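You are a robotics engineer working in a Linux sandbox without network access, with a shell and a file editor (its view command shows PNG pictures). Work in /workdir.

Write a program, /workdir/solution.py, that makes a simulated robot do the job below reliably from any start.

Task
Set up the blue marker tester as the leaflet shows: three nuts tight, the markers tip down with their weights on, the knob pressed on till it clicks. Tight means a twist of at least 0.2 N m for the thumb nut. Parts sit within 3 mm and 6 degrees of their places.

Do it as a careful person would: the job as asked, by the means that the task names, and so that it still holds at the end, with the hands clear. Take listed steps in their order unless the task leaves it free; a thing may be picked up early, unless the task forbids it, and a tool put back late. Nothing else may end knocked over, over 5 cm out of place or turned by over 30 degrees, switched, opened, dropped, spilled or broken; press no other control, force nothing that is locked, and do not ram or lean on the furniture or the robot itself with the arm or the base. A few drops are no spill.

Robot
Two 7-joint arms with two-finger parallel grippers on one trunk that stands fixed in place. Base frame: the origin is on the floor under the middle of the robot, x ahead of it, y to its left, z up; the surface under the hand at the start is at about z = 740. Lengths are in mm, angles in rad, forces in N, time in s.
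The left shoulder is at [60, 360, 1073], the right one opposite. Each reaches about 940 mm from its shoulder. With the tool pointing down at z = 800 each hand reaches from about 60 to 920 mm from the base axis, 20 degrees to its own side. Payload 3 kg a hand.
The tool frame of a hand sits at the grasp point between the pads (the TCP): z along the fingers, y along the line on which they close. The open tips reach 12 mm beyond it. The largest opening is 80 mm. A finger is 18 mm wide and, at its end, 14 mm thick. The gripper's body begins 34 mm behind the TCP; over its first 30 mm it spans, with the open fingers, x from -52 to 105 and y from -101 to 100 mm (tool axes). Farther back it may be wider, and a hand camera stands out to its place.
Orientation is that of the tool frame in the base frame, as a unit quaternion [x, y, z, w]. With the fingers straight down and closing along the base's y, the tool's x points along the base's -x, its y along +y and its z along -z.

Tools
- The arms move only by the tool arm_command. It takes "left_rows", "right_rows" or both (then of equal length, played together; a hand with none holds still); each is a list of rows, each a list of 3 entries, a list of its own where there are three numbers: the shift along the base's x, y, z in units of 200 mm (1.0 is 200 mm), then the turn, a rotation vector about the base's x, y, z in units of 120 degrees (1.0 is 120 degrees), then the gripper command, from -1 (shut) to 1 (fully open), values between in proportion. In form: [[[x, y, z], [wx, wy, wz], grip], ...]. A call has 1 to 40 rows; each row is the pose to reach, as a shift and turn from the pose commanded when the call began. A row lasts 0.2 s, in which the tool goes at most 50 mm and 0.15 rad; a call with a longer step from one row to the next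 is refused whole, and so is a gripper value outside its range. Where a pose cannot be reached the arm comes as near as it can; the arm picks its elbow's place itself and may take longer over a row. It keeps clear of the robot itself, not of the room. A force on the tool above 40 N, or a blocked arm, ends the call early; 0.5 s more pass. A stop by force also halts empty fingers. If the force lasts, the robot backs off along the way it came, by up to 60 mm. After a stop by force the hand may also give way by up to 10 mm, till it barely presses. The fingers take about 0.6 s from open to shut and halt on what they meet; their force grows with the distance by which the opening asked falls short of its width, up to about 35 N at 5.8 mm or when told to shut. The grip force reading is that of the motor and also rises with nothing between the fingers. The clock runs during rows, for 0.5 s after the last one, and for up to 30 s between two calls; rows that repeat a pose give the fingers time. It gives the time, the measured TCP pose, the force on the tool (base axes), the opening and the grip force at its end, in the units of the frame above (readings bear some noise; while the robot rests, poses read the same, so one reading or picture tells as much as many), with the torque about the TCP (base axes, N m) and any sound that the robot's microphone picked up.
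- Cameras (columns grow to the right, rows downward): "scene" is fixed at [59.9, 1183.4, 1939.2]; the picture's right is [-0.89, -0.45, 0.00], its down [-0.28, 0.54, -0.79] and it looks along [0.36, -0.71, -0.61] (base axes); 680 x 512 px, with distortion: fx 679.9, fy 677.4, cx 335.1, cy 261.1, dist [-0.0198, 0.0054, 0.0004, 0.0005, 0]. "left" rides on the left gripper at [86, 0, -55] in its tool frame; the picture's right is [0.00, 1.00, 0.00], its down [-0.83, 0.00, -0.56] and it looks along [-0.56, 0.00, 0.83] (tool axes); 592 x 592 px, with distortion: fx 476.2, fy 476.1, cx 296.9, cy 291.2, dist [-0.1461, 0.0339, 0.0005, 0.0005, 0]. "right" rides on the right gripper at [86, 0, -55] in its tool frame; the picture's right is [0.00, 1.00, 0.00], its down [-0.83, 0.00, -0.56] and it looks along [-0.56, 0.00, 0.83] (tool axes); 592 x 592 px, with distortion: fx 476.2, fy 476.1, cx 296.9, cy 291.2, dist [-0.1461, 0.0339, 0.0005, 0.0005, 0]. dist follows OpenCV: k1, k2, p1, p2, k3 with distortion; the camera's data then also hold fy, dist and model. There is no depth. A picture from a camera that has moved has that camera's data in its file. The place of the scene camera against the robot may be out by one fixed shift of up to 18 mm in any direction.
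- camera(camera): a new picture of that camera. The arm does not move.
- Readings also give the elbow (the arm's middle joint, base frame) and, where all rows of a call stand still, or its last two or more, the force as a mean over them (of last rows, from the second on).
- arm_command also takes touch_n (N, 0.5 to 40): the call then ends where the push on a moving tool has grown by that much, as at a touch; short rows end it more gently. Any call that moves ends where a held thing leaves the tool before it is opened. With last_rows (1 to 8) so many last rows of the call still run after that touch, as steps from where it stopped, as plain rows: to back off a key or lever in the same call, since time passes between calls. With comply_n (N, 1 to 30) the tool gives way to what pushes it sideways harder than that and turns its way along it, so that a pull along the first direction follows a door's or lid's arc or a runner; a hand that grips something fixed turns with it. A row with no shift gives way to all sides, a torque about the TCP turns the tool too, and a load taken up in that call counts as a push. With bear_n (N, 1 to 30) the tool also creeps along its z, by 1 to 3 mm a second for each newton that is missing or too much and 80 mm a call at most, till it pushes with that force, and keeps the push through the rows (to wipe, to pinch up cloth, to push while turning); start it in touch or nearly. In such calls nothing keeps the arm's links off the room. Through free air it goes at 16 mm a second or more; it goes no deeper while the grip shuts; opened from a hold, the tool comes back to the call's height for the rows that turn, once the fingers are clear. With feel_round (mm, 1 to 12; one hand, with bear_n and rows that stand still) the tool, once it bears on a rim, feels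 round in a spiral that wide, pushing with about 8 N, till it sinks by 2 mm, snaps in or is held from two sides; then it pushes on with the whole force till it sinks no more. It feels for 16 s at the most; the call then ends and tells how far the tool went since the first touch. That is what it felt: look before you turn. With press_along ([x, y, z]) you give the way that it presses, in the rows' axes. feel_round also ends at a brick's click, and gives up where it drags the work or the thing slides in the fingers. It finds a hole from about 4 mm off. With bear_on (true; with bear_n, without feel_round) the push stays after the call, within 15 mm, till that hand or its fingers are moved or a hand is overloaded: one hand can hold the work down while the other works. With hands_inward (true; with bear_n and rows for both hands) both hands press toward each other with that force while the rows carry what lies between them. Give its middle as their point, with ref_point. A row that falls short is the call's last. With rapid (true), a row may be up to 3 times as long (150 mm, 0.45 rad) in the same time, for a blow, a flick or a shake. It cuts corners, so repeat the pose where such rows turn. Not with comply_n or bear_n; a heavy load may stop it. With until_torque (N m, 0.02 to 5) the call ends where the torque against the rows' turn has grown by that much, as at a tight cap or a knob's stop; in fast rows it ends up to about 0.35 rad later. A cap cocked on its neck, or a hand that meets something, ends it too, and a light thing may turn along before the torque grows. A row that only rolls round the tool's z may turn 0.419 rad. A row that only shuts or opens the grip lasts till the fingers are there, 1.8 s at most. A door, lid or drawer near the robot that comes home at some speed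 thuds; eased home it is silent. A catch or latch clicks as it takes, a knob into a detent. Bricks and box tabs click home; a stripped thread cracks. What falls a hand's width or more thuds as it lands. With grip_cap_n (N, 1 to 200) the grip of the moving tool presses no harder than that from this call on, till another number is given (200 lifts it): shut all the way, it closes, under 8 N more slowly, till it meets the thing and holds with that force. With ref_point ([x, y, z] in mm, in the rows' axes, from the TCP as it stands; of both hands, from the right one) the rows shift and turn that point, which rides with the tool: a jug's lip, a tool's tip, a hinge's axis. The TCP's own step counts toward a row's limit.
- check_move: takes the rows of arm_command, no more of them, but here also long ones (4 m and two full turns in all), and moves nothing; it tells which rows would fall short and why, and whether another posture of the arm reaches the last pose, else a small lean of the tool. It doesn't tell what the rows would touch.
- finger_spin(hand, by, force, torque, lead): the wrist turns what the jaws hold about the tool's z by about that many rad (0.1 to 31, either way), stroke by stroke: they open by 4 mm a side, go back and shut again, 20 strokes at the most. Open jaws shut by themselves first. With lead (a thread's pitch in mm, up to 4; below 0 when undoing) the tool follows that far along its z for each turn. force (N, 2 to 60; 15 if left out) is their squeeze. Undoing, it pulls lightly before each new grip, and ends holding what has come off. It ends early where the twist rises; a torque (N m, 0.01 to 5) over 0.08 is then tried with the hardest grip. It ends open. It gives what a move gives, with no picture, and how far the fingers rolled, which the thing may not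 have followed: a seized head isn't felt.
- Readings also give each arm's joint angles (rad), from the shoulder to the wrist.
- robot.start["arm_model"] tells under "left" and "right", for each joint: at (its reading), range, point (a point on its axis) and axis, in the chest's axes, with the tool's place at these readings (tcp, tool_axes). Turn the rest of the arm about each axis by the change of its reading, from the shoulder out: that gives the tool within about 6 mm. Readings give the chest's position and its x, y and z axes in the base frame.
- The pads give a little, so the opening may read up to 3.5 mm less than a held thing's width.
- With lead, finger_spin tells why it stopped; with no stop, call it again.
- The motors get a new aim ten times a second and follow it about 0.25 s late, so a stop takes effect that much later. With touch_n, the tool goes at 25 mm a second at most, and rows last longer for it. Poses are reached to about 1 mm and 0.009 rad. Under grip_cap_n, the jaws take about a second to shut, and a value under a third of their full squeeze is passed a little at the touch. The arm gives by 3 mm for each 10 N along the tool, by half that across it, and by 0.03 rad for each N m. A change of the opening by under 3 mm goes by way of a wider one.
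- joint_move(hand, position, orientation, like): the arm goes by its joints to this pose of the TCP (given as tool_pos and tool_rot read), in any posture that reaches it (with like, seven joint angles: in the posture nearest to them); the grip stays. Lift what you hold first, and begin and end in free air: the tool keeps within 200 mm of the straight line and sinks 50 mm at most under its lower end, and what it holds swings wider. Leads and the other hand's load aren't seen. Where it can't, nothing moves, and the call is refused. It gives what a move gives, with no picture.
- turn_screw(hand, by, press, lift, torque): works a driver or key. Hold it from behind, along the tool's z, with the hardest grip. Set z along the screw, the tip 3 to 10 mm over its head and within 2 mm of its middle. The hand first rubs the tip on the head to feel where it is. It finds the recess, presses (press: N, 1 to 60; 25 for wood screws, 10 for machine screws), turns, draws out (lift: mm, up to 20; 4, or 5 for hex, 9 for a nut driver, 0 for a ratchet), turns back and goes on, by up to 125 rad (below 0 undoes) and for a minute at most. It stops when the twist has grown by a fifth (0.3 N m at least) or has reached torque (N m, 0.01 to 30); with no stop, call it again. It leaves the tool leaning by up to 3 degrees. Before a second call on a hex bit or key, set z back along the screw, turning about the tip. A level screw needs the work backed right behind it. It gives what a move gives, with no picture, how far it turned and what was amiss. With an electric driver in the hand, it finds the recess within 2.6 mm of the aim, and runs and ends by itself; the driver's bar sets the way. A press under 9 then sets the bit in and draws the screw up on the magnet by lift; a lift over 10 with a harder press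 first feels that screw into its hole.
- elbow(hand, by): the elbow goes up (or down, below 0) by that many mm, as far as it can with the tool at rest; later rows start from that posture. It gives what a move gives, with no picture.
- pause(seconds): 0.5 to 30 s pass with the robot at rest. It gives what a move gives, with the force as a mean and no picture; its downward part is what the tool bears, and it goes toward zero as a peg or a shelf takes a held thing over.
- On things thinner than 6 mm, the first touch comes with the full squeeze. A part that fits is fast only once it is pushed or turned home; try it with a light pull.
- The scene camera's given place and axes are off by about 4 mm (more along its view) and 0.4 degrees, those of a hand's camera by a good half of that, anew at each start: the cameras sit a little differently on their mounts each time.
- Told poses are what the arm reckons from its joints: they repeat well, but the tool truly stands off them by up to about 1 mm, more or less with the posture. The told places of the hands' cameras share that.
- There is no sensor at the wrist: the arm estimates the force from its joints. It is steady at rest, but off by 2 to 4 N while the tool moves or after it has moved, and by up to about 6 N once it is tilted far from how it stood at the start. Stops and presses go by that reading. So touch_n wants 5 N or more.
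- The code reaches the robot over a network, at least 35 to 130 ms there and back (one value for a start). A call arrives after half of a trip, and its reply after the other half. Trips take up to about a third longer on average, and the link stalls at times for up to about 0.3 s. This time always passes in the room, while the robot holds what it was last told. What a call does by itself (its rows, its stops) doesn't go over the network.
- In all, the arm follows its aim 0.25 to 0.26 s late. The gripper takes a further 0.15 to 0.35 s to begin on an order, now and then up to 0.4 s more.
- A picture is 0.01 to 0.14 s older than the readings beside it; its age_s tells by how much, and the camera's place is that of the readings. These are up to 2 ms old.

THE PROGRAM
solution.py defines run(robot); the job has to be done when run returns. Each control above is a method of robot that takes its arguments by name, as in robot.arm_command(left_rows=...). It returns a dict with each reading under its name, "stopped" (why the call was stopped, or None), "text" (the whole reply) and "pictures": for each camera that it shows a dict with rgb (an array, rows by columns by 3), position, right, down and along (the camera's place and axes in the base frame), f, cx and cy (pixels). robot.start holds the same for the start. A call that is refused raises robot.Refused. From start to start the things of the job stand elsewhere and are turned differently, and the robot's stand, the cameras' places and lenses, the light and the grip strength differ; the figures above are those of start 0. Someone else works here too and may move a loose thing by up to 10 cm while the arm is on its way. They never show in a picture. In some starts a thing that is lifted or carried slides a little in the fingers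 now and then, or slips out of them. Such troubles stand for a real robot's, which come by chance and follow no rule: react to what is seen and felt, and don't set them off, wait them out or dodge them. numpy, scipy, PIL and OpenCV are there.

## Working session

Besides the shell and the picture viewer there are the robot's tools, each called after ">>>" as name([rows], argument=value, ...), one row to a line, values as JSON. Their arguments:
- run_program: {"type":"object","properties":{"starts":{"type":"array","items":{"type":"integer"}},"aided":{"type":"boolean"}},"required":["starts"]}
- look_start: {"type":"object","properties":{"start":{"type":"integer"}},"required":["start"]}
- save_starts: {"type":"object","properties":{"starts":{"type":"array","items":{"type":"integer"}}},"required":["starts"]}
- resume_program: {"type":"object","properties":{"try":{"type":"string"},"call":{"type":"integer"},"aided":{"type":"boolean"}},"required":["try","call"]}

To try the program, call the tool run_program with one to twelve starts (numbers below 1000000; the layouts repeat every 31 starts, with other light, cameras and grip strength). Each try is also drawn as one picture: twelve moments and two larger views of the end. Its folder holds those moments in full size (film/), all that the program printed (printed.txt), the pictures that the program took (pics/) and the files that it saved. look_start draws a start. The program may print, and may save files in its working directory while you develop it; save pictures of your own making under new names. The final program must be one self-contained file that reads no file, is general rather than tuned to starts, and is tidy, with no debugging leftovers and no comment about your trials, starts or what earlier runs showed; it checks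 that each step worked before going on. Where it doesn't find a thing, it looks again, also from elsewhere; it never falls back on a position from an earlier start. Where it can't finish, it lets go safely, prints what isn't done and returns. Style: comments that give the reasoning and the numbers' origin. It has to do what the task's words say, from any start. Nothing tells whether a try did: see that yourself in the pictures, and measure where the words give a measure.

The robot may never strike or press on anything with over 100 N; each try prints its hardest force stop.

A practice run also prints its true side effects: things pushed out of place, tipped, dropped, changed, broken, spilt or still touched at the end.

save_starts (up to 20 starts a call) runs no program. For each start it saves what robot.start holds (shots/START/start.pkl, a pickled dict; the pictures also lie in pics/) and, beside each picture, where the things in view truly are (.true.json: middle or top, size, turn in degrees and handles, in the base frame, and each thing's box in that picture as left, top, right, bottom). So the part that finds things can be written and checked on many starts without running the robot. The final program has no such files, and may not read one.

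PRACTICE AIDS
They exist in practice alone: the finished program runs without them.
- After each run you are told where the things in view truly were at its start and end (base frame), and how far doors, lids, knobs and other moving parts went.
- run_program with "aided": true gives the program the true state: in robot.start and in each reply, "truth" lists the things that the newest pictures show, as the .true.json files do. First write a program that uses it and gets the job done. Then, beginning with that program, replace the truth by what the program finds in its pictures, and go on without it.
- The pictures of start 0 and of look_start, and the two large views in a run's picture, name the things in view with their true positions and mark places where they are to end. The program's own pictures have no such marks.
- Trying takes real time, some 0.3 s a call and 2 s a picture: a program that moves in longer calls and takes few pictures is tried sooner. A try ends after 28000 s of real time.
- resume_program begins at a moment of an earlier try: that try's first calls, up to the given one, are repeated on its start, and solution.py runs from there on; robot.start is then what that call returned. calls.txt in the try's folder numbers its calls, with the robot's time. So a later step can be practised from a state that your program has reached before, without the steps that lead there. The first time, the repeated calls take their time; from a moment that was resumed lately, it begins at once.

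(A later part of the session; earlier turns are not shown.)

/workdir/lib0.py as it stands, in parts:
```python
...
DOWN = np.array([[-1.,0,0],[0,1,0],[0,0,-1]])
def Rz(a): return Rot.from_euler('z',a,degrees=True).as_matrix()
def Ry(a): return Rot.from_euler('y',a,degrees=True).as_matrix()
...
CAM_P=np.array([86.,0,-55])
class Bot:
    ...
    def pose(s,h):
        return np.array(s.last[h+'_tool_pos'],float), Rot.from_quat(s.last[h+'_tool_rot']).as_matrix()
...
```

>>> run_program(starts=[0], aided=true)

```text
start 0: the program ran to its end; ended at 11 s after 15 calls; force stops 0; side effects: none; picture: runs/003_start0/film.png
truly, at the start (base frame, mm): thrust ring middle [668.0, 43.0, 752.0], turned -63.0 degrees; test disc middle [808.0, -327.0, 750.0], turned -86.0 degrees; pillar middle [770.0, 166.0, 785.0], turned -90.0 degrees; pillar middle [770.0, 120.0, 785.0], turned -90.0 degrees; bridge bar middle [535.0, -362.0, 745.0], turned 176.0 degrees; guide bush middle [555.0, -91.0, 755.0], turned 113.0 degrees; test marker middle [820.0, 118.0, 820.0], turned -90.0 degrees; load weight middle [877.0, 276.0, 754.0], turned 167.0 degrees; guide bush middle [815.0, 253.0, 755.0], turned 31.0 degrees; test marker middle [820.0, 72.0, 820.0], turned -90.0 degrees; load weight middle [604.0, 79.0, 764.0], turned -172.0 degrees; guide bush middle [553.0, 95.0, 755.0], turned 77.0 degrees; test marker middle [818.0, 166.0, 820.0], turned -90.0 degrees; load weight middle [509.0, -23.0, 754.0], turned -52.0 degrees; thumb nut middle [595.0, 21.0, 747.0], turned -7.0 degrees; thumb nut middle [611.0, -179.0, 747.0], turned 131.0 degrees
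truly, at the end (base frame, mm): thrust ring middle [668.0, 43.0, 752.0], turned -63.0 degrees; test disc middle [808.0, -327.0, 750.0], turned -86.0 degrees; pillar middle [770.0, 166.0, 785.0], turned -90.0 degrees; pillar middle [770.0, 120.0, 785.0], turned -90.0 degrees; test marker middle [820.0, 118.0, 820.0], turned -90.0 degrees; load weight middle [877.0, 276.0, 754.0], turned 167.0 degrees; guide bush middle [815.0, 253.0, 755.0], turned 31.0 degrees; test marker middle [820.0, 72.0, 820.0], turned -90.0 degrees; load weight middle [604.0, 79.0, 764.0], turned -172.0 degrees; guide bush middle [553.0, 95.0, 755.0], turned 77.0 degrees; test marker middle [818.0, 166.0, 820.0], turned -90.0 degrees; load weight middle [509.0, -23.0, 754.0], turned -52.0 degrees; thumb nut middle [595.0, 21.0, 747.0], turned -7.0 degrees; thumb nut middle [473.0, 112.0, 747.0], turned -21.0 degrees; leaflet middle [982.0, 31.0, 873.0], turned -90.0 degrees; parts board middle [720.0, 120.0, 769.0], turned -90.0 degrees
: [859.7, -12.4, 1028.1]
right_tool_rot: [0.003, 0.976, 0.001, 0.218]
right_contact_force: [-1.2, -2.5, -1.7]
right_torque: [0.16, -0.27, 0.08]
right_grip_width: 80.0
right_finger_force: 0.0
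right_joint angles: [0.421, 1.145, 0.077, 0.501, -0.281, 1.108, 0.522]
right_elbow: [350.9, -223.1, 1129.0]
right hand out of reach, approached as far as the arm can: row 1 (row 1: the arm is stretched; short by 38.0 mm and 0.035 rad)
right joints allow a turn about the tool's z of: [1.571, -4.189]
chest position: [-0.2, 0.0, 1072.8]
chest axes: [[1.0, 0.0, 0.0], [0.0, 1.0, 0.0], [0.0, 0.0, 1.0]] [] 1.234529733657837
pic 1.2266569137573242
[843.33296986  30.         969.60350301] time: 9.5
left_tool_pos: [400.0, 399.3, 1062.7]
left_tool_rot: [0.0, 1.0, 0.0, 0.0]
left_contact_force: [0.0, -0.4, 1.4]
left_torque: [0.1, 0.04, 0.06]
left_grip_width: 80.0
left_finger_force: 0.0
left_joint angles: [-0.03, -0.648, -0.08, 2.698, -0.056, 1.089, -0.068]
left_elbow: [-65.1, 362.8, 1375.1]
right_tool_pos: [857.8, -10.8, 1023.8]
right_tool_rot: [0.003, 0.977, 0.003, 0.213]
right_contact_force: [-1.1, -2.7, -1.7]
right_torque: [0.25, -0.42, 0.07]
right_grip_width: 80.0
right_finger_force: 0.0
right_joint angles: [0.442, 1.131, 0.009, 0.532, -0.208, 1.094, 0.511]
right_elbow: [350.1, -222.0, 1133.0]
right hand out of reach, approached as far as the arm can: row 1 (row 1: the arm is stretched; short by 32.0 mm and 0.07 rad)
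right joints allow a turn about the tool's z of: [1.571, -4.189]
chest position: [-0.2, 0.0, 1072.8]
chest axes: [[1.0, 0.0, 0.0], [0.0, 1.0, 0.0], [0.0, 0.0, 1.0]] [] 0.7494068145751953
pic 1.1491611003875732
[843.33296986 -70.         969.60350301] time: 10.7
left_tool_pos: [399.9, 400.2, 1062.3]
left_tool_rot: [0.0, 1.0, 0.0, 0.0]
left_contact_force: [-0.3, 0.9, 0.8]
left_torque: [0.03, -0.11, 0.16]
left_grip_width: 80.0
left_finger_force: 0.1
left_joint angles: [-0.03, -0.648, -0.082, 2.698, -0.056, 1.089, -0.07]
left_elbow: [-65.1, 362.8, 1375.1]
right_tool_pos: [842.1, -68.9, 970.3]
right_tool_rot: [-0.003, 0.991, 0.0, 0.13]
right_contact_force: [-0.3, 0.6, -1.2]
right_torque: [0.1, -0.16, 0.1]
right_grip_width: 80.0
right_finger_force: 0.1
right_joint angles: [0.344, 0.974, 0.056, 0.894, -0.162, 1.033, 0.431]
right_elbow: [348.0, -251.9, 1181.9]
right joints allow a turn about the tool's z of: [1.745, -4.189]
chest position: [-0.3, 0.3, 1072.8]
chest axes: [[1.0, 0.0, 0.0], [0.0, 1.0, -0.0003], [0.0, 0.0003, 1.0]] [] 1.062241554260254
pic 1.6095407009124756
```

```bash
cd /workdir; ls -R runs/003_start0; cat runs/003_start0/calls.txt; head -30 runs/003_start0/printed.txt; python3 -c "
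from PIL import Image
import glob
fs=sorted(glob.glob('runs/003_start0/pics/*.png'))
print(fs)
"
```

```text
runs/003_start0:
calls.txt
film
film.png
pics
printed.txt
solution.py

runs/003_start0/film:
00_0s.png
01_0s.png
02_5s.png
03_5s.png
04_5s.png
05_5s.png
06_11s.png
07_11s.png
08_11s.png
09_11s.png
10_11s.png
11_11s.png

runs/003_start0/pics:
000_left.json
000_left.png
000_right.json
000_right.png
000_scene.json
000_scene.png
003_right.json
003_right.png
006_right.json
006_right.png
008_right.json
008_right.png
010_right.json
010_right.png
012_right.json
012_right.png
014_right.json
014_right.png
017_right.json
017_right.png
1 1.4 s arm_command
2 3.6 s arm_command
3 3.7 s camera
4 5.3 s arm_command
5 5.3 s camera
6 6.5 s arm_command
7 6.5 s camera
8 7.4 s arm_command
9 7.5 s camera
10 8.6 s arm_command
11 8.7 s camera
12 9.5 s arm_command
13 9.6 s camera
14 10.7 s arm_command
15 10.7 s camera
['Refused', '__class__', '__delattr__', '__dict__', '__dir__', '__doc__', '__eq__', '__firstlineno__', '__format__', '__ge__', '__getattr__', '__getattribute__', '__getstate__', '__gt__', '__hash__', '__init__', '__init_subclass__', '__le__', '__lt__', '__module__', '__ne__', '__new__', '__reduce__', '__reduce_ex__', '__repr__', '__setattr__', '__sizeof__', '__static_attributes__', '__str__', '__subclasshook__', '__weakref__', '_answer', '_n', 'start']
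[ 707.78179564   20.         1071.67237223] time: 3.6
left_tool_pos: [399.6, 400.0, 1063.1]
left_tool_rot: [0.0, 1.0, 0.001, 0.0]
left_contact_force: [0.1, 0.3, 1.0]
left_torque: [-0.03, 0.02, -0.01]
left_grip_width: 80.0
left_finger_force: 0.1
left_joint angles: [-0.03, -0.649, -0.082, 2.7, -0.056, 1.089, -0.07]
left_elbow: [-65.1, 362.8, 1375.1]
right_tool_pos: [707.6, 20.4, 1071.9]
right_tool_rot: [0.0, 0.977, -0.002, 0.215]
right_contact_force: [-1.6, -0.4, -2.4]
right_torque: [0.08, -0.32, 0.12]
right_grip_width: 80.0
right_finger_force: 0.0
right_joint angles: [0.41, 0.464, 0.192, 1.543, -0.443, 0.815, 0.82]
right_elbow: [249.9, -260.1, 1319.1]
right joints allow a turn about the tool's z of: [1.396, -4.712]
chest position: [-0.3, -0.1, 1072.8]
chest axes: [[1.0, 0.0, 0.0], [0.0, 1.0, 0.0], [0.0, 0.0, 1.0]] [] 1.485422134399414
pic 1.5517401695251465
[ 862.31390094  -70.         1029.34401373] time: 5.3
left_tool_pos: [399.5, 399.8, 1063.0]
left_tool_rot: [0.0, 1.0, 0.0, 0.0]
left_contact_force: [0.7, 0.7, 1.6]
left_torque: [-0.07, 0.06, 0.02]
left_grip_width: 80.0
left_finger_force: 0.0
left_joint angles: [-0.03, -0.648, -0.08, 2.7, -0.056, 1.089, -0.07]
['runs/003_start0/pics/000_left.png', 'runs/003_start0/pics/000_right.png', 'runs/003_start0/pics/000_scene.png', 'runs/003_start0/pics/003_right.png', 'runs/003_start0/pics/006_right.png', 'runs/003_start0/pics/008_right.png', 'runs/003_start0/pics/010_right.png', 'runs/003_start0/pics/012_right.png', 'runs/003_start0/pics/014_right.png', 'runs/003_start0/pics/017_right.png']
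```

View /workdir/runs/003_start0/film.png

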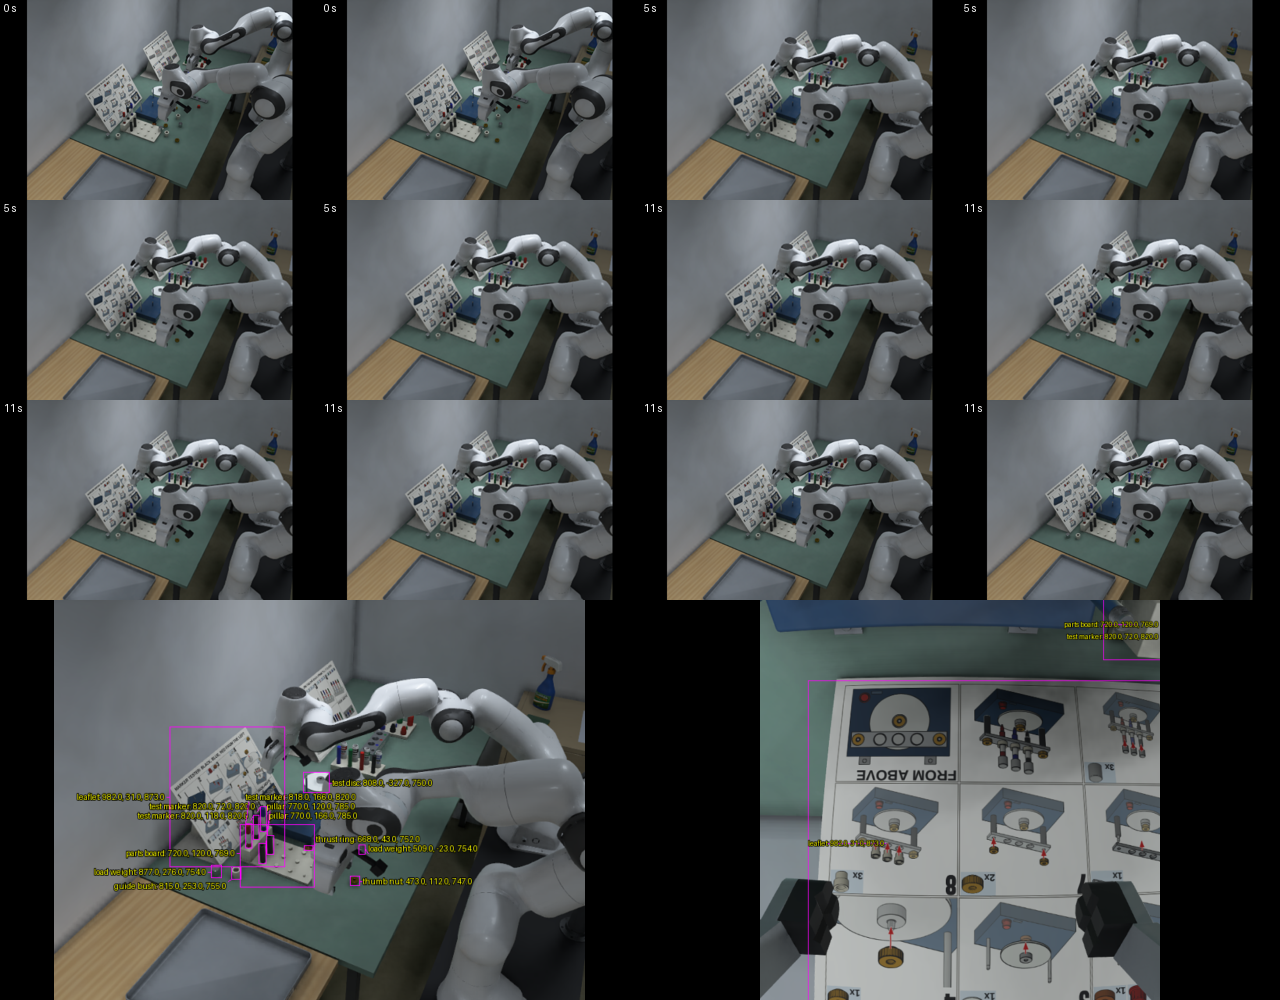

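```bash
cd /workdir; python3 -c "
from PIL import Image
import glob
for n in ['003','006','008','010','012','014','017']:
    im=Image.open(f'runs/003_start0/pics/{n}_right.png').rotate(180); im.resize((1184,1184),Image.LANCZOS).save(f'v/l{n}.png')
"
```

```text
(no output)
```

View /workdir/v/l003.png

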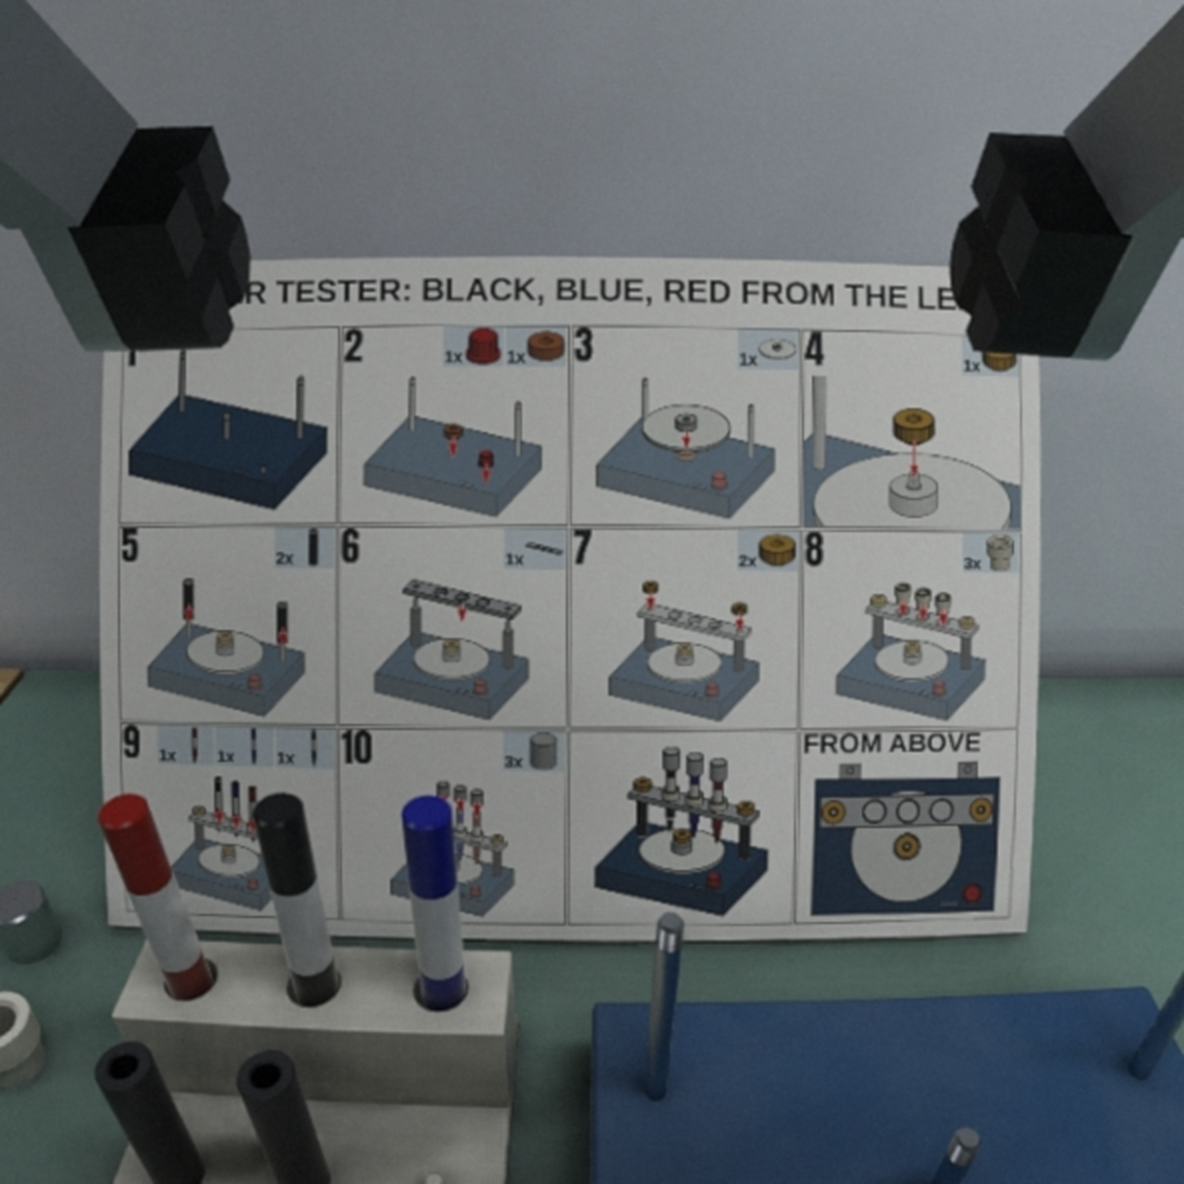

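View /workdir/v/l017.png

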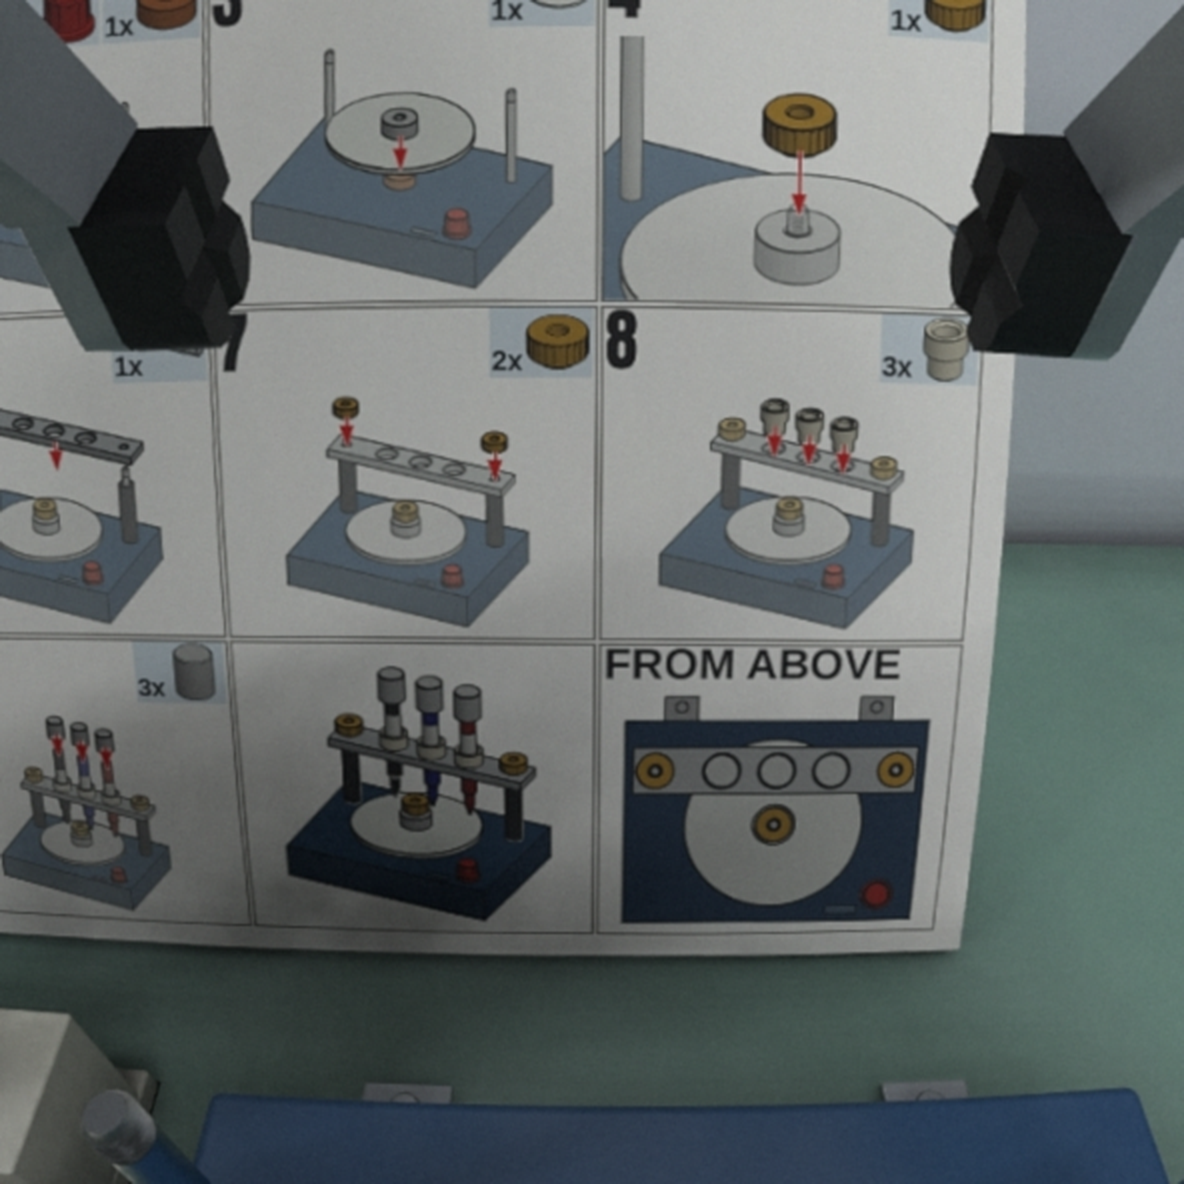

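View /workdir/v/l010.png

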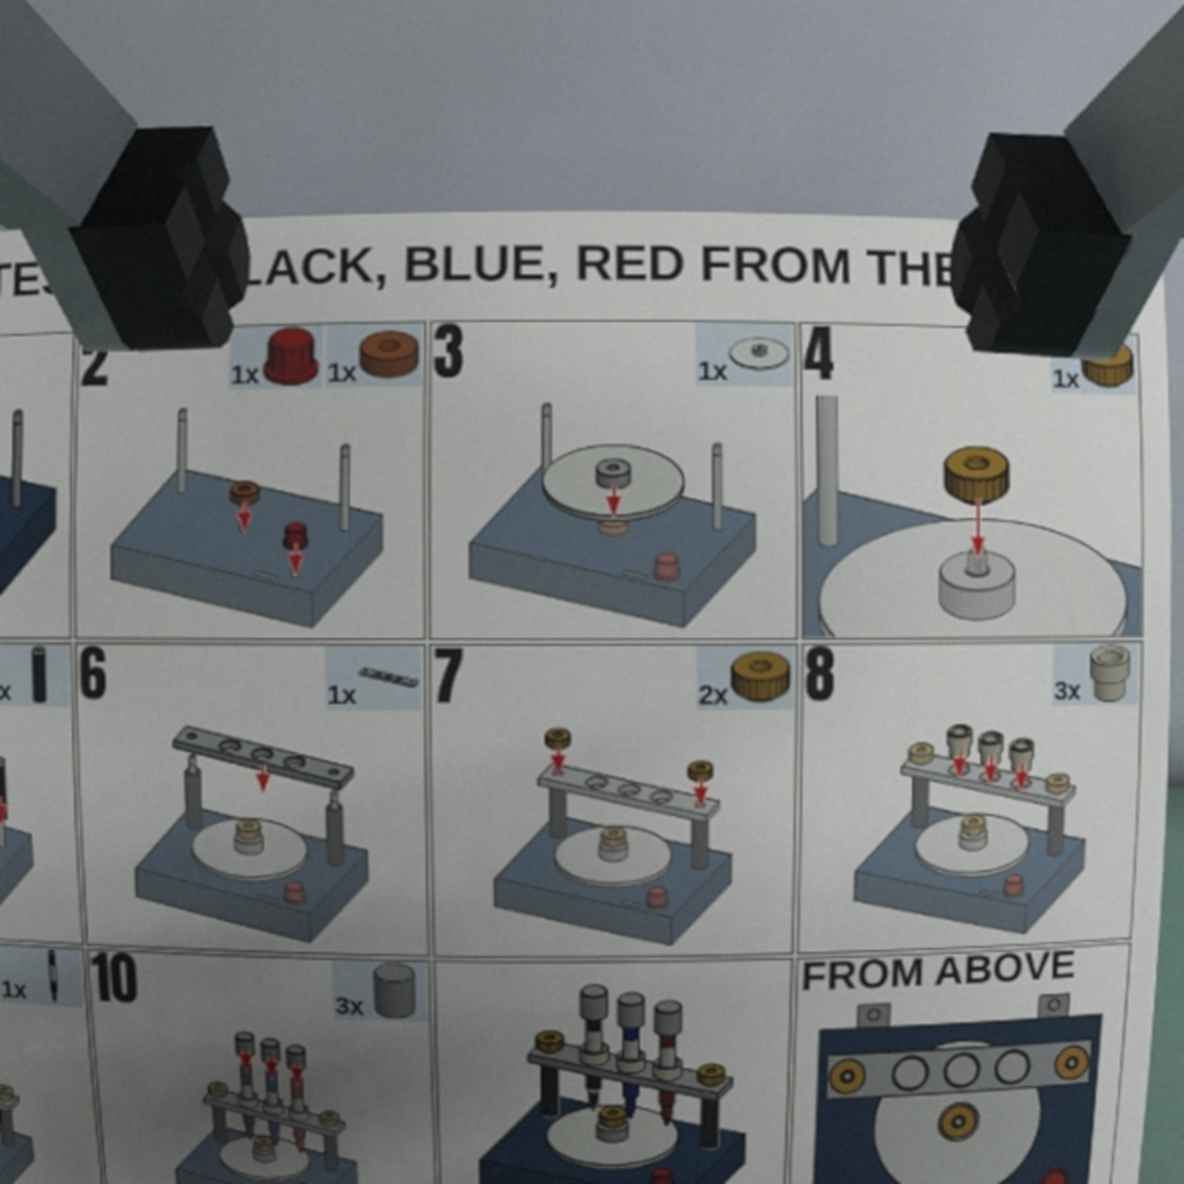

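```bash
cd /workdir; cat >> lib0.py <<'E'
    def move2(s,tg,step=45,rstep=0.14,hold=0):
        D={}
        n=1
        for h,(p,R) in tg.items():
            p0,R0=s.pose(h)
            d=np.array(p,float)-p0; w=Rot.from_matrix(R@R0.T).as_rotvec()
            n=int(max(n,np.ceil(np.linalg.norm(d)/step),np.ceil(np.linalg.norm(w)/rstep)))
            D[h]=(d,w)
        k={}
        for h,(d,w) in D.items():
            rows=[[list(map(float,d*i/n/200)),list(map(float,w*i/n/np.radians(120))),s.grip[h]] for i in range(1,n+1)]
            k[h+'_rows']=rows+[rows[-1]]*hold
        s.last=s.r.arm_command(**k); return s.last
def campose(c,pitch,yaw=0):
    "tool pose with camera at c; pitch = tool tilt outward"
    R=Rz(yaw)@Ry(-pitch)@DOWN
    return np.array(c,float)-R@CAM_P,R
E
cat lib0.py > solution.py; cat >> solution.py <<'E'
import pickle
def run(robot):
    b=Bot(robot)
    out=[]
    def snap(h):
        r=robot.camera(camera=h); p=r['pictures'][h]
        out.append(dict(hand=h,pic=p,pos=r[h+'_tool_pos'],rot=r[h+'_tool_rot'],truth=r.get('truth')))
    for L,R in [((430,330,1150),(430,-100,1150)),((640,330,1150),(620,-100,1150)),((620,110,1150),(640,-330,1150)),((430,110,1150),(430,-330,1150))]:
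        r=b.move2({'left':campose(L,-18),'right':campose(R,-18)},hold=1)
        if 'reach' in r['text'] or r['stopped']: print(r['text'])
        snap('left');snap('right')
    pickle.dump(out,open('survey.pkl','wb'))
E
```

```text
(no output)
```

>>> run_program(starts=[0,4,13,25], aided=true)

```text
start 0: the program crashed; ended at 2 s after 2 calls; force stops 0; side effects: none; picture: runs/004_start0/film.png
truly, at the start (base frame, mm): thrust ring middle [668.0, 43.0, 752.0], turned -63.0 degrees; test disc middle [808.0, -327.0, 750.0], turned -86.0 degrees; pillar middle [770.0, 166.0, 785.0], turned -90.0 degrees; pillar middle [770.0, 120.0, 785.0], turned -90.0 degrees; bridge bar middle [535.0, -362.0, 745.0], turned 176.0 degrees; guide bush middle [555.0, -91.0, 755.0], turned 113.0 degrees; test marker middle [820.0, 118.0, 820.0], turned -90.0 degrees; load weight middle [877.0, 276.0, 754.0], turned 167.0 degrees; guide bush middle [815.0, 253.0, 755.0], turned 31.0 degrees; test marker middle [820.0, 72.0, 820.0], turned -90.0 degrees; load weight middle [604.0, 79.0, 764.0], turned -172.0 degrees; guide bush middle [553.0, 95.0, 755.0], turned 77.0 degrees; test marker middle [818.0, 166.0, 820.0], turned -90.0 degrees; load weight middle [509.0, -23.0, 754.0], turned -52.0 degrees; thumb nut middle [595.0, 21.0, 747.0], turned -7.0 degrees; thumb nut middle [611.0, -179.0, 747.0], turned 131.0 degrees
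truly, at the end (base frame, mm): thrust ring middle [668.0, 43.0, 752.0], turned -63.0 degrees; test disc middle [808.0, -327.0, 750.0], turned -86.0 degrees; pillar middle [770.0, 166.0, 785.0], turned -90.0 degrees; pillar middle [770.0, 120.0, 785.0], turned -90.0 degrees; bridge bar middle [535.0, -362.0, 745.0], turned 176.0 degrees; guide bush middle [555.0, -91.0, 755.0], turned 113.0 degrees; test marker middle [820.0, 118.0, 820.0], turned -90.0 degrees; load weight middle [877.0, 276.0, 754.0], turned 167.0 degrees; guide bush middle [815.0, 253.0, 755.0], turned 31.0 degrees; test marker middle [820.0, 72.0, 820.0], turned -90.0 degrees; load weight middle [604.0, 79.0, 764.0], turned -172.0 degrees; guide bush middle [553.0, 95.0, 755.0], turned 77.0 degrees; test marker middle [818.0, 166.0, 820.0], turned -90.0 degrees; load weight middle [509.0, -23.0, 754.0], turned -52.0 degrees; thumb nut middle [595.0, 21.0, 747.0], turned -7.0 degrees; thumb nut middle [611.0, -179.0, 747.0], turned 131.0 degrees
Traceback (most recent call last):
  File "solution.py", line 53, in run
    snap('left');snap('right')
    ~~~~^^^^^^^^
  File "solution.py", line 49, in snap
    out.append(dict(hand=h,pic=p,pos=r[h+'_tool_pos'],rot=r[h+'_tool_rot'],truth=r.get('truth')))
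                                     ~^^^^^^^^^^^^^^^
KeyError: 'left_tool_pos'

start 4: the program crashed; ended at 2 s after 2 calls; force stops 0; side effects: none; picture: runs/004_start4/film.png
truly, at the start (base frame, mm): thrust ring middle [939.0, 262.0, 745.0], turned 51.0 degrees; test disc middle [679.0, -231.0, 750.0], turned 72.0 degrees; pillar middle [720.0, 266.0, 785.0], turned -90.0 degrees; pillar middle [720.0, 220.0, 785.0], turned -90.0 degrees; bridge bar middle [541.0, 7.0, 745.0], turned -90.0 degrees; guide bush middle [549.0, 182.0, 765.0], turned -121.0 degrees; test marker middle [770.0, 218.0, 820.0], turned -90.0 degrees; load weight middle [606.0, 100.0, 754.0], turned 146.0 degrees; guide bush middle [723.0, 158.0, 765.0], turned 28.0 degrees; test marker middle [770.0, 172.0, 820.0], turned -90.0 degrees; load weight middle [424.0, 49.0, 754.0], turned 10.0 degrees; guide bush middle [404.0, 129.0, 755.0], turned -73.0 degrees; test marker middle [768.0, 266.0, 820.0], turned -90.0 degrees; load weight middle [486.0, 51.0, 754.0], turned -48.0 degrees; thumb nut middle [437.0, 242.0, 747.0], turned 89.0 degrees; thumb nut middle [605.0, 47.0, 747.0], turned -34.0 degrees
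truly, at the end (base frame, mm): thrust ring middle [939.0, 262.0, 745.0], turned 51.0 degrees; test disc middle [679.0, -231.0, 750.0], turned 72.0 degrees; pillar middle [720.0, 266.0, 785.0], turned -90.0 degrees; pillar middle [720.0, 220.0, 785.0], turned -90.0 degrees; bridge bar middle [541.0, 7.0, 745.0], turned -90.0 degrees; guide bush middle [549.0, 182.0, 765.0], turned -121.0 degrees; test marker middle [770.0, 218.0, 820.0], turned -90.0 degrees; load weight middle [606.0, 100.0, 754.0], turned 146.0 degrees; guide bush middle [723.0, 158.0, 765.0], turned 28.0 degrees; test marker middle [770.0, 172.0, 820.0], turned -90.0 degrees; load weight middle [424.0, 49.0, 754.0], turned 10.0 degrees; guide bush middle [404.0, 129.0, 755.0], turned -73.0 degrees; test marker middle [768.0, 266.0, 820.0], turned -90.0 degrees; load weight middle [486.0, 51.0, 754.0], turned -48.0 degrees; thumb nut middle [437.0, 242.0, 747.0], turned 89.0 degrees; thumb nut middle [605.0, 47.0, 747.0], turned -34.0 degrees
Traceback (most recent call last):
  File "solution.py", line 53, in run
    snap('left');snap('right')
    ~~~~^^^^^^^^
  File "solution.py", line 49, in snap
    out.append(dict(hand=h,pic=p,pos=r[h+'_tool_pos'],rot=r[h+'_tool_rot'],truth=r.get('truth')))
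                                     ~^^^^^^^^^^^^^^^
KeyError: 'left_tool_pos'

start 13: the program crashed; ended at 3 s after 2 calls; force stops 0; side effects: none; picture: runs/004_start13/film.png
truly, at the start (base frame, mm): thrust ring middle [482.0, -5.0, 745.0], turned 91.0 degrees; test disc middle [704.0, -371.0, 750.0], turned -93.0 degrees; pillar middle [720.0, 116.0, 785.0], turned -90.0 degrees; pillar middle [720.0, 70.0, 785.0], turned -90.0 degrees; bridge bar middle [560.0, -140.0, 745.0], turned -90.0 degrees; guide bush middle [897.0, 115.0, 755.0], turned -56.0 degrees; test marker middle [770.0, 69.0, 820.0], turned -90.0 degrees; load weight middle [604.0, -58.0, 754.0], turned 102.0 degrees; guide bush middle [574.0, -114.0, 765.0], turned 51.0 degrees; test marker middle [770.0, 23.0, 820.0], turned -90.0 degrees; load weight middle [548.0, 66.0, 764.0], turned 121.0 degrees; guide bush middle [707.0, -10.0, 761.0], turned 29.0 degrees; test marker middle [768.0, 116.0, 820.0], turned -90.0 degrees; load weight middle [668.0, 199.0, 754.0], turned 135.0 degrees; thumb nut middle [485.0, -87.0, 747.0], turned -21.0 degrees; thumb nut middle [585.0, -298.0, 747.0], turned -162.0 degrees
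truly, at the end (base frame, mm): thrust ring middle [482.0, -5.0, 745.0], turned 91.0 degrees; test disc middle [704.0, -371.0, 750.0], turned -93.0 degrees; pillar middle [720.0, 70.0, 785.0], turned -90.0 degrees; bridge bar middle [560.0, -140.0, 745.0], turned -90.0 degrees; guide bush middle [897.0, 115.0, 755.0], turned -56.0 degrees; test marker middle [770.0, 69.0, 820.0], turned -90.0 degrees; load weight middle [604.0, -58.0, 754.0], turned 102.0 degrees; guide bush middle [574.0, -114.0, 765.0], turned 51.0 degrees; test marker middle [770.0, 23.0, 820.0], turned -90.0 degrees; load weight middle [548.0, 66.0, 764.0], turned 121.0 degrees; guide bush middle [707.0, -10.0, 761.0], turned 29.0 degrees; test marker middle [768.0, 116.0, 820.0], turned -90.0 degrees; load weight middle [668.0, 199.0, 754.0], turned 135.0 degrees; thumb nut middle [485.0, -87.0, 747.0], turned -21.0 degrees; thumb nut middle [585.0, -298.0, 747.0], turned -162.0 degrees; thumb nut middle [561.0, -212.0, 757.0], turned 93.0 degrees
Traceback (most recent call last):
  File "solution.py", line 53, in run
    snap('left');snap('right')
    ~~~~^^^^^^^^
  File "solution.py", line 49, in snap
    out.append(dict(hand=h,pic=p,pos=r[h+'_tool_pos'],rot=r[h+'_tool_rot'],truth=r.get('truth')))
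                                     ~^^^^^^^^^^^^^^^
KeyError: 'left_tool_pos'

start 25: the program crashed; ended at 2 s after 2 calls; force stops 0; side effects: none; picture: runs/004_start25/film.png
truly, at the start (base frame, mm): thrust ring middle [786.0, 78.0, 745.0], turned -100.0 degrees; test disc middle [757.0, -466.0, 750.0], turned 69.0 degrees; pillar middle [770.0, 16.0, 785.0], turned -90.0 degrees; pillar middle [770.0, -30.0, 785.0], turned -90.0 degrees; bridge bar middle [606.0, -252.0, 745.0], turned -98.0 degrees; guide bush middle [627.0, -230.0, 765.0], turned 152.0 degrees; test marker middle [820.0, -31.0, 820.0], turned -90.0 degrees; load weight middle [500.0, -168.0, 754.0], turned -168.0 degrees; guide bush middle [646.0, -319.0, 755.0], turned 123.0 degrees; test marker middle [820.0, -77.0, 820.0], turned -90.0 degrees; load weight middle [774.0, 136.0, 754.0], turned 107.0 degrees; guide bush middle [650.0, -164.0, 759.0], turned 64.0 degrees; test marker middle [818.0, 16.0, 820.0], turned -90.0 degrees; load weight middle [863.0, -303.0, 753.0], turned -86.0 degrees; thumb nut middle [636.0, 92.0, 747.0], turned 94.0 degrees; thumb nut middle [897.0, 79.0, 747.0], turned -90.0 degrees
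truly, at the end (base frame, mm): thrust ring middle [786.0, 78.0, 745.0], turned -100.0 degrees; test disc middle [757.0, -466.0, 750.0], turned 69.0 degrees; pillar middle [770.0, 16.0, 785.0], turned -90.0 degrees; pillar middle [770.0, -30.0, 785.0], turned -90.0 degrees; bridge bar middle [606.0, -252.0, 745.0], turned -98.0 degrees; guide bush middle [627.0, -230.0, 765.0], turned 152.0 degrees; test marker middle [820.0, -31.0, 820.0], turned -90.0 degrees; load weight middle [500.0, -168.0, 754.0], turned -168.0 degrees; guide bush middle [646.0, -319.0, 755.0], turned 123.0 degrees; test marker middle [820.0, -77.0, 820.0], turned -90.0 degrees; load weight middle [774.0, 136.0, 754.0], turned 107.0 degrees; guide bush middle [650.0, -164.0, 759.0], turned 64.0 degrees; test marker middle [818.0, 16.0, 820.0], turned -90.0 degrees; load weight middle [863.0, -303.0, 753.0], turned -86.0 degrees; thumb nut middle [636.0, 92.0, 747.0], turned 94.0 degrees; thumb nut middle [897.0, 79.0, 747.0], turned -90.0 degrees
Traceback (most recent call last):
  File "solution.py", line 53, in run
    snap('left');snap('right')
    ~~~~^^^^^^^^
  File "solution.py", line 49, in snap
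    out.append(dict(hand=h,pic=p,pos=r[h+'_tool_pos'],rot=r[h+'_tool_rot'],truth=r.get('truth')))
                                     ~^^^^^^^^^^^^^^^
KeyError: 'left_tool_pos'
```

```bash
cd /workdir; ls runs runs/*start4
```

```text
runs:
003_start0
004_start0
004_start13
004_start25
004_start4

runs/004_start4:
calls.txt
film
film.png
pics
printed.txt
solution.py
```

```bash
cd /workdir; sed -i "s/pos=r\[h+'_tool_pos'\],rot=r\[h+'_tool_rot'\]/pos=b.last[h+'_tool_pos'],rot=b.last[h+'_tool_rot']/" solution.py
```

```text
(no output)
```

>>> run_program(starts=[0,4,13,25], aided=true)

```text
start 0: the program ran to its end; ended at 10 s after 12 calls; force stops 0; side effects: none; picture: runs/005_start0/film.png
truly, at the start (base frame, mm): thrust ring middle [668.0, 43.0, 752.0], turned -63.0 degrees; test disc middle [808.0, -327.0, 750.0], turned -86.0 degrees; pillar middle [770.0, 166.0, 785.0], turned -90.0 degrees; pillar middle [770.0, 120.0, 785.0], turned -90.0 degrees; bridge bar middle [535.0, -362.0, 745.0], turned 176.0 degrees; guide bush middle [555.0, -91.0, 755.0], turned 113.0 degrees; test marker middle [820.0, 118.0, 820.0], turned -90.0 degrees; load weight middle [877.0, 276.0, 754.0], turned 167.0 degrees; guide bush middle [815.0, 253.0, 755.0], turned 31.0 degrees; test marker middle [820.0, 72.0, 820.0], turned -90.0 degrees; load weight middle [604.0, 79.0, 764.0], turned -172.0 degrees; guide bush middle [553.0, 95.0, 755.0], turned 77.0 degrees; test marker middle [818.0, 166.0, 820.0], turned -90.0 degrees; load weight middle [509.0, -23.0, 754.0], turned -52.0 degrees; thumb nut middle [595.0, 21.0, 747.0], turned -7.0 degrees; thumb nut middle [611.0, -179.0, 747.0], turned 131.0 degrees
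truly, at the end (base frame, mm): thrust ring middle [668.0, 43.0, 752.0], turned -63.0 degrees; test disc middle [808.0, -327.0, 750.0], turned -86.0 degrees; pillar middle [770.0, 166.0, 785.0], turned -90.0 degrees; pillar middle [770.0, 120.0, 785.0], turned -90.0 degrees; bridge bar middle [535.0, -362.0, 745.0], turned 176.0 degrees; guide bush middle [555.0, -91.0, 755.0], turned 113.0 degrees; test marker middle [820.0, 118.0, 820.0], turned -90.0 degrees; load weight middle [877.0, 276.0, 754.0], turned 167.0 degrees; guide bush middle [815.0, 253.0, 755.0], turned 31.0 degrees; test marker middle [820.0, 72.0, 820.0], turned -90.0 degrees; load weight middle [604.0, 79.0, 764.0], turned -172.0 degrees; guide bush middle [553.0, 95.0, 755.0], turned 77.0 degrees; test marker middle [818.0, 166.0, 820.0], turned -90.0 degrees; load weight middle [509.0, -23.0, 754.0], turned -52.0 degrees; thumb nut middle [595.0, 21.0, 747.0], turned -7.0 degrees; thumb nut middle [611.0, -179.0, 747.0], turned 131.0 degrees

start 4: the program ran to its end; ended at 8 s after 12 calls; force stops 0; side effects: none; picture: runs/005_start4/film.png
truly, at the start (base frame, mm): thrust ring middle [939.0, 262.0, 745.0], turned 51.0 degrees; test disc middle [679.0, -231.0, 750.0], turned 72.0 degrees; pillar middle [720.0, 266.0, 785.0], turned -90.0 degrees; pillar middle [720.0, 220.0, 785.0], turned -90.0 degrees; bridge bar middle [541.0, 7.0, 745.0], turned -90.0 degrees; guide bush middle [549.0, 182.0, 765.0], turned -121.0 degrees; test marker middle [770.0, 218.0, 820.0], turned -90.0 degrees; load weight middle [606.0, 100.0, 754.0], turned 146.0 degrees; guide bush middle [723.0, 158.0, 765.0], turned 28.0 degrees; test marker middle [770.0, 172.0,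 820.0], turned -90.0 degrees; load weight middle [424.0, 49.0, 754.0], turned 10.0 degrees; guide bush middle [404.0, 129.0, 755.0], turned -73.0 degrees; test marker middle [768.0, 266.0, 820.0], turned -90.0 degrees; load weight middle [486.0, 51.0, 754.0], turned -48.0 degrees; thumb nut middle [437.0, 242.0, 747.0], turned 89.0 degrees; thumb nut middle [605.0, 47.0, 747.0], turned -34.0 degrees
truly, at the end (base frame, mm): thrust ring middle [939.0, 262.0, 745.0], turned 51.0 degrees; test disc middle [679.0, -231.0, 750.0], turned 72.0 degrees; pillar middle [720.0, 266.0, 785.0], turned -90.0 degrees; pillar middle [720.0, 220.0, 785.0], turned -90.0 degrees; bridge bar middle [541.0, 7.0, 745.0], turned -90.0 degrees; guide bush middle [549.0, 182.0, 765.0], turned -121.0 degrees; test marker middle [770.0, 218.0, 820.0], turned -90.0 degrees; load weight middle [606.0, 100.0, 754.0], turned 146.0 degrees; guide bush middle [723.0, 158.0, 765.0], turned 28.0 degrees; test marker middle [770.0, 172.0, 820.0], turned -90.0 degrees; load weight middle [424.0, 49.0, 754.0], turned 10.0 degrees; guide bush middle [404.0, 129.0, 755.0], turned -73.0 degrees; test marker middle [768.0, 266.0, 820.0], turned -90.0 degrees; load weight middle [486.0, 51.0, 754.0], turned -48.0 degrees; thumb nut middle [437.0, 242.0, 747.0], turned 89.0 degrees; thumb nut middle [605.0, 47.0, 747.0], turned -34.0 degrees

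start 13: the program ran to its end; ended at 10 s after 12 calls; force stops 0; side effects: none; picture: runs/005_start13/film.png
truly, at the start (base frame, mm): thrust ring middle [482.0, -5.0, 745.0], turned 91.0 degrees; test disc middle [704.0, -371.0, 750.0], turned -93.0 degrees; pillar middle [720.0, 116.0, 785.0], turned -90.0 degrees; pillar middle [720.0, 70.0, 785.0], turned -90.0 degrees; bridge bar middle [560.0, -140.0, 745.0], turned -90.0 degrees; guide bush middle [897.0, 115.0, 755.0], turned -56.0 degrees; test marker middle [770.0, 69.0, 820.0], turned -90.0 degrees; load weight middle [604.0, -58.0, 754.0], turned 102.0 degrees; guide bush middle [574.0, -114.0, 765.0], turned 51.0 degrees; test marker middle [770.0, 23.0, 820.0], turned -90.0 degrees; load weight middle [548.0, 66.0, 764.0], turned 121.0 degrees; guide bush middle [707.0, -10.0, 761.0], turned 29.0 degrees; test marker middle [768.0, 116.0, 820.0], turned -90.0 degrees; load weight middle [668.0, 199.0, 754.0], turned 135.0 degrees; thumb nut middle [485.0, -87.0, 747.0], turned -21.0 degrees; thumb nut middle [585.0, -298.0, 747.0], turned -162.0 degrees
truly, at the end (base frame, mm): thrust ring middle [482.0, -5.0, 745.0], turned 91.0 degrees; test disc middle [704.0, -371.0, 750.0], turned -93.0 degrees; pillar middle [720.0, 116.0, 785.0], turned -90.0 degrees; pillar middle [720.0, 70.0, 785.0], turned -90.0 degrees; bridge bar middle [560.0, -140.0, 745.0], turned -90.0 degrees; guide bush middle [897.0, 115.0, 755.0], turned -56.0 degrees; test marker middle [770.0, 69.0, 820.0], turned -90.0 degrees; load weight middle [604.0, -58.0, 754.0], turned 102.0 degrees; guide bush middle [574.0, -114.0, 765.0], turned 51.0 degrees; test marker middle [770.0, 23.0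, 820.0], turned -90.0 degrees; load weight middle [548.0, 66.0, 764.0], turned 121.0 degrees; guide bush middle [707.0, -10.0, 761.0], turned 29.0 degrees; test marker middle [768.0, 116.0, 820.0], turned -90.0 degrees; load weight middle [668.0, 199.0, 754.0], turned 135.0 degrees; thumb nut middle [485.0, -87.0, 747.0], turned -21.0 degrees; thumb nut middle [585.0, -298.0, 747.0], turned -162.0 degrees

start 25: the program ran to its end; ended at 10 s after 12 calls; force stops 0; side effects: none; picture: runs/005_start25/film.png
truly, at the start (base frame, mm): thrust ring middle [786.0, 78.0, 745.0], turned -100.0 degrees; test disc middle [757.0, -466.0, 750.0], turned 69.0 degrees; pillar middle [770.0, 16.0, 785.0], turned -90.0 degrees; pillar middle [770.0, -30.0, 785.0], turned -90.0 degrees; bridge bar middle [606.0, -252.0, 745.0], turned -98.0 degrees; guide bush middle [627.0, -230.0, 765.0], turned 152.0 degrees; test marker middle [820.0, -31.0, 820.0], turned -90.0 degrees; load weight middle [500.0, -168.0, 754.0], turned -168.0 degrees; guide bush middle [646.0, -319.0, 755.0], turned 123.0 degrees; test marker middle [820.0, -77.0, 820.0], turned -90.0 degrees; load weight middle [774.0, 136.0, 754.0], turned 107.0 degrees; guide bush middle [650.0, -164.0, 759.0], turned 64.0 degrees; test marker middle [818.0, 16.0, 820.0], turned -90.0 degrees; load weight middle [863.0, -303.0, 753.0], turned -86.0 degrees; thumb nut middle [636.0, 92.0, 747.0], turned 94.0 degrees; thumb nut middle [897.0, 79.0, 747.0], turned -90.0 degrees
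truly, at the end (base frame, mm): thrust ring middle [786.0, 78.0, 745.0], turned -100.0 degrees; test disc middle [757.0, -466.0, 750.0], turned 69.0 degrees; pillar middle [770.0, 16.0, 785.0], turned -90.0 degrees; pillar middle [770.0, -30.0, 785.0], turned -90.0 degrees; bridge bar middle [606.0, -252.0, 745.0], turned -98.0 degrees; guide bush middle [627.0, -230.0, 765.0], turned 152.0 degrees; test marker middle [820.0, -31.0, 820.0], turned -90.0 degrees; load weight middle [500.0, -168.0, 754.0], turned -168.0 degrees; guide bush middle [646.0, -319.0, 755.0], turned 123.0 degrees; test marker middle [820.0, -77.0, 820.0], turned -90.0 degrees; load weight middle [774.0, 136.0, 754.0], turned 107.0 degrees; guide bush middle [650.0, -164.0, 759.0], turned 64.0 degrees; test marker middle [818.0, 16.0, 820.0], turned -90.0 degrees; load weight middle [863.0, -303.0, 753.0], turned -86.0 degrees; thumb nut middle [636.0, 92.0, 747.0], turned 94.0 degrees; thumb nut middle [897.0, 79.0, 747.0], turned -90.0 degrees
```

```bash
cd /workdir; ls runs runs/005*start4
```

```text
runs:
003_start0
004_start0
004_start13
004_start25
004_start4
005_start0
005_start13
005_start25
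005_start4

runs/005_start4:
calls.txt
film
film.png
pics
printed.txt
solution.py
survey.pkl
```

```bash
cd /workdir; cat > dv.py <<'E'
import numpy as np, cv2, pickle, glob, json
from PIL import Image
def proj(p,X):
    X=np.asarray(X,float); d=X-np.array(p['position'])
    z=d@np.array(p['along']); x=d@np.array(p['right'])/z; y=d@np.array(p['down'])/z
    k1,k2,p1,p2,k3=p['dist']; r2=x*x+y*y; f=1+k1*r2+k2*r2*r2+k3*r2**3
    xd=x*f+2*p1*x*y+p2*(r2+2*x*x); yd=y*f+p1*(r2+2*y*y)+2*p2*x*y
    return np.stack([p['f']*xd+p['cx'],p['fy']*yd+p['cy']],-1)
def ortho(p,z,x0,x1,y0,y1,s=1.0):
    xs=np.arange(x1,x0,-s); ys=np.arange(y1,y0,-s)
    X=np.stack(np.broadcast_arrays(xs[:,None],ys[None,:],z),-1)
    uv=proj(p,X).astype(np.float32)
    d=X-np.array(p['position']); c=(d@np.array(p['along']))/np.linalg.norm(d,axis=-1)
    uv[c<0.7]=-10
    return cv2.remap(p['rgb'],uv[...,0],uv[...,1],cv2.INTER_LINEAR),uv
def grid(ims,n,path,scale=1):
    h=max(i.shape[0] for i in ims); w=max(i.shape[1] for i in ims)
    G=np.zeros(((len(ims)+n-1)//n*h,n*w,3),np.uint8)
    for k,i in enumerate(ims): G[k//n*h:k//n*h+i.shape[0],k%n*w:k%n*w+i.shape[1]]=i
    if scale!=1: G=cv2.resize(G,None,fx=scale,fy=scale,interpolation=cv2.INTER_CUBIC if scale>1 else cv2.INTER_AREA)
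    Image.fromarray(G).save(path)
def loadpic(path):
    p=json.load(open(path.replace('.png','.json'))); p['rgb']=np.array(Image.open(path).convert('RGB'))
    for k in ('position','right','down','along','dist'): p[k]=np.array(p[k],float)
    return p
E
python3 -c "
from dv import *
ims=[]
for s in (4,13,25):
    S=pickle.load(open(f'runs/005_start{s}/survey.pkl','rb'))
    ims+=[S[i]['pic']['rgb'][::-1,::-1] for i in (2,4,3)]
grid(ims,3,'v/m.png')
for t in S[4]['truth']: print(t) if t['name'] not in ('pillar','test marker','guide bush','load weight') else 0
"; cat runs/005_start*/printed.txt
```

```text
{'name': 'thrust ring', 'centre': [786.0, 78.0, 745.0], 'size': [28.0, 27.0, 10.0], 'yaw': -100.0, 'tilt': 0, 'foot_top_z': [740.0, 750.0]}
{'name': 'test disc', 'centre': [757.0, -466.0, 750.0], 'size': [132.0, 132.0, 20.0], 'yaw': 69.0, 'tilt': 0, 'foot_top_z': [740.0, 760.0]}
{'name': 'bridge bar', 'centre': [606.0, -252.0, 745.0], 'size': [208.0, 36.0, 10.0], 'yaw': -98.0, 'tilt': 0, 'foot_top_z': [740.0, 750.0]}
{'name': 'thumb nut', 'centre': [636.0, 92.0, 747.0], 'size': [27.0, 26.0, 15.0], 'yaw': 94.0, 'tilt': 0, 'foot_top_z': [740.0, 755.0]}
{'name': 'thumb nut', 'centre': [897.0, 79.0, 747.0], 'size': [27.0, 26.0, 15.0], 'yaw': -90.0, 'tilt': 0, 'foot_top_z': [740.0, 755.0]}
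```

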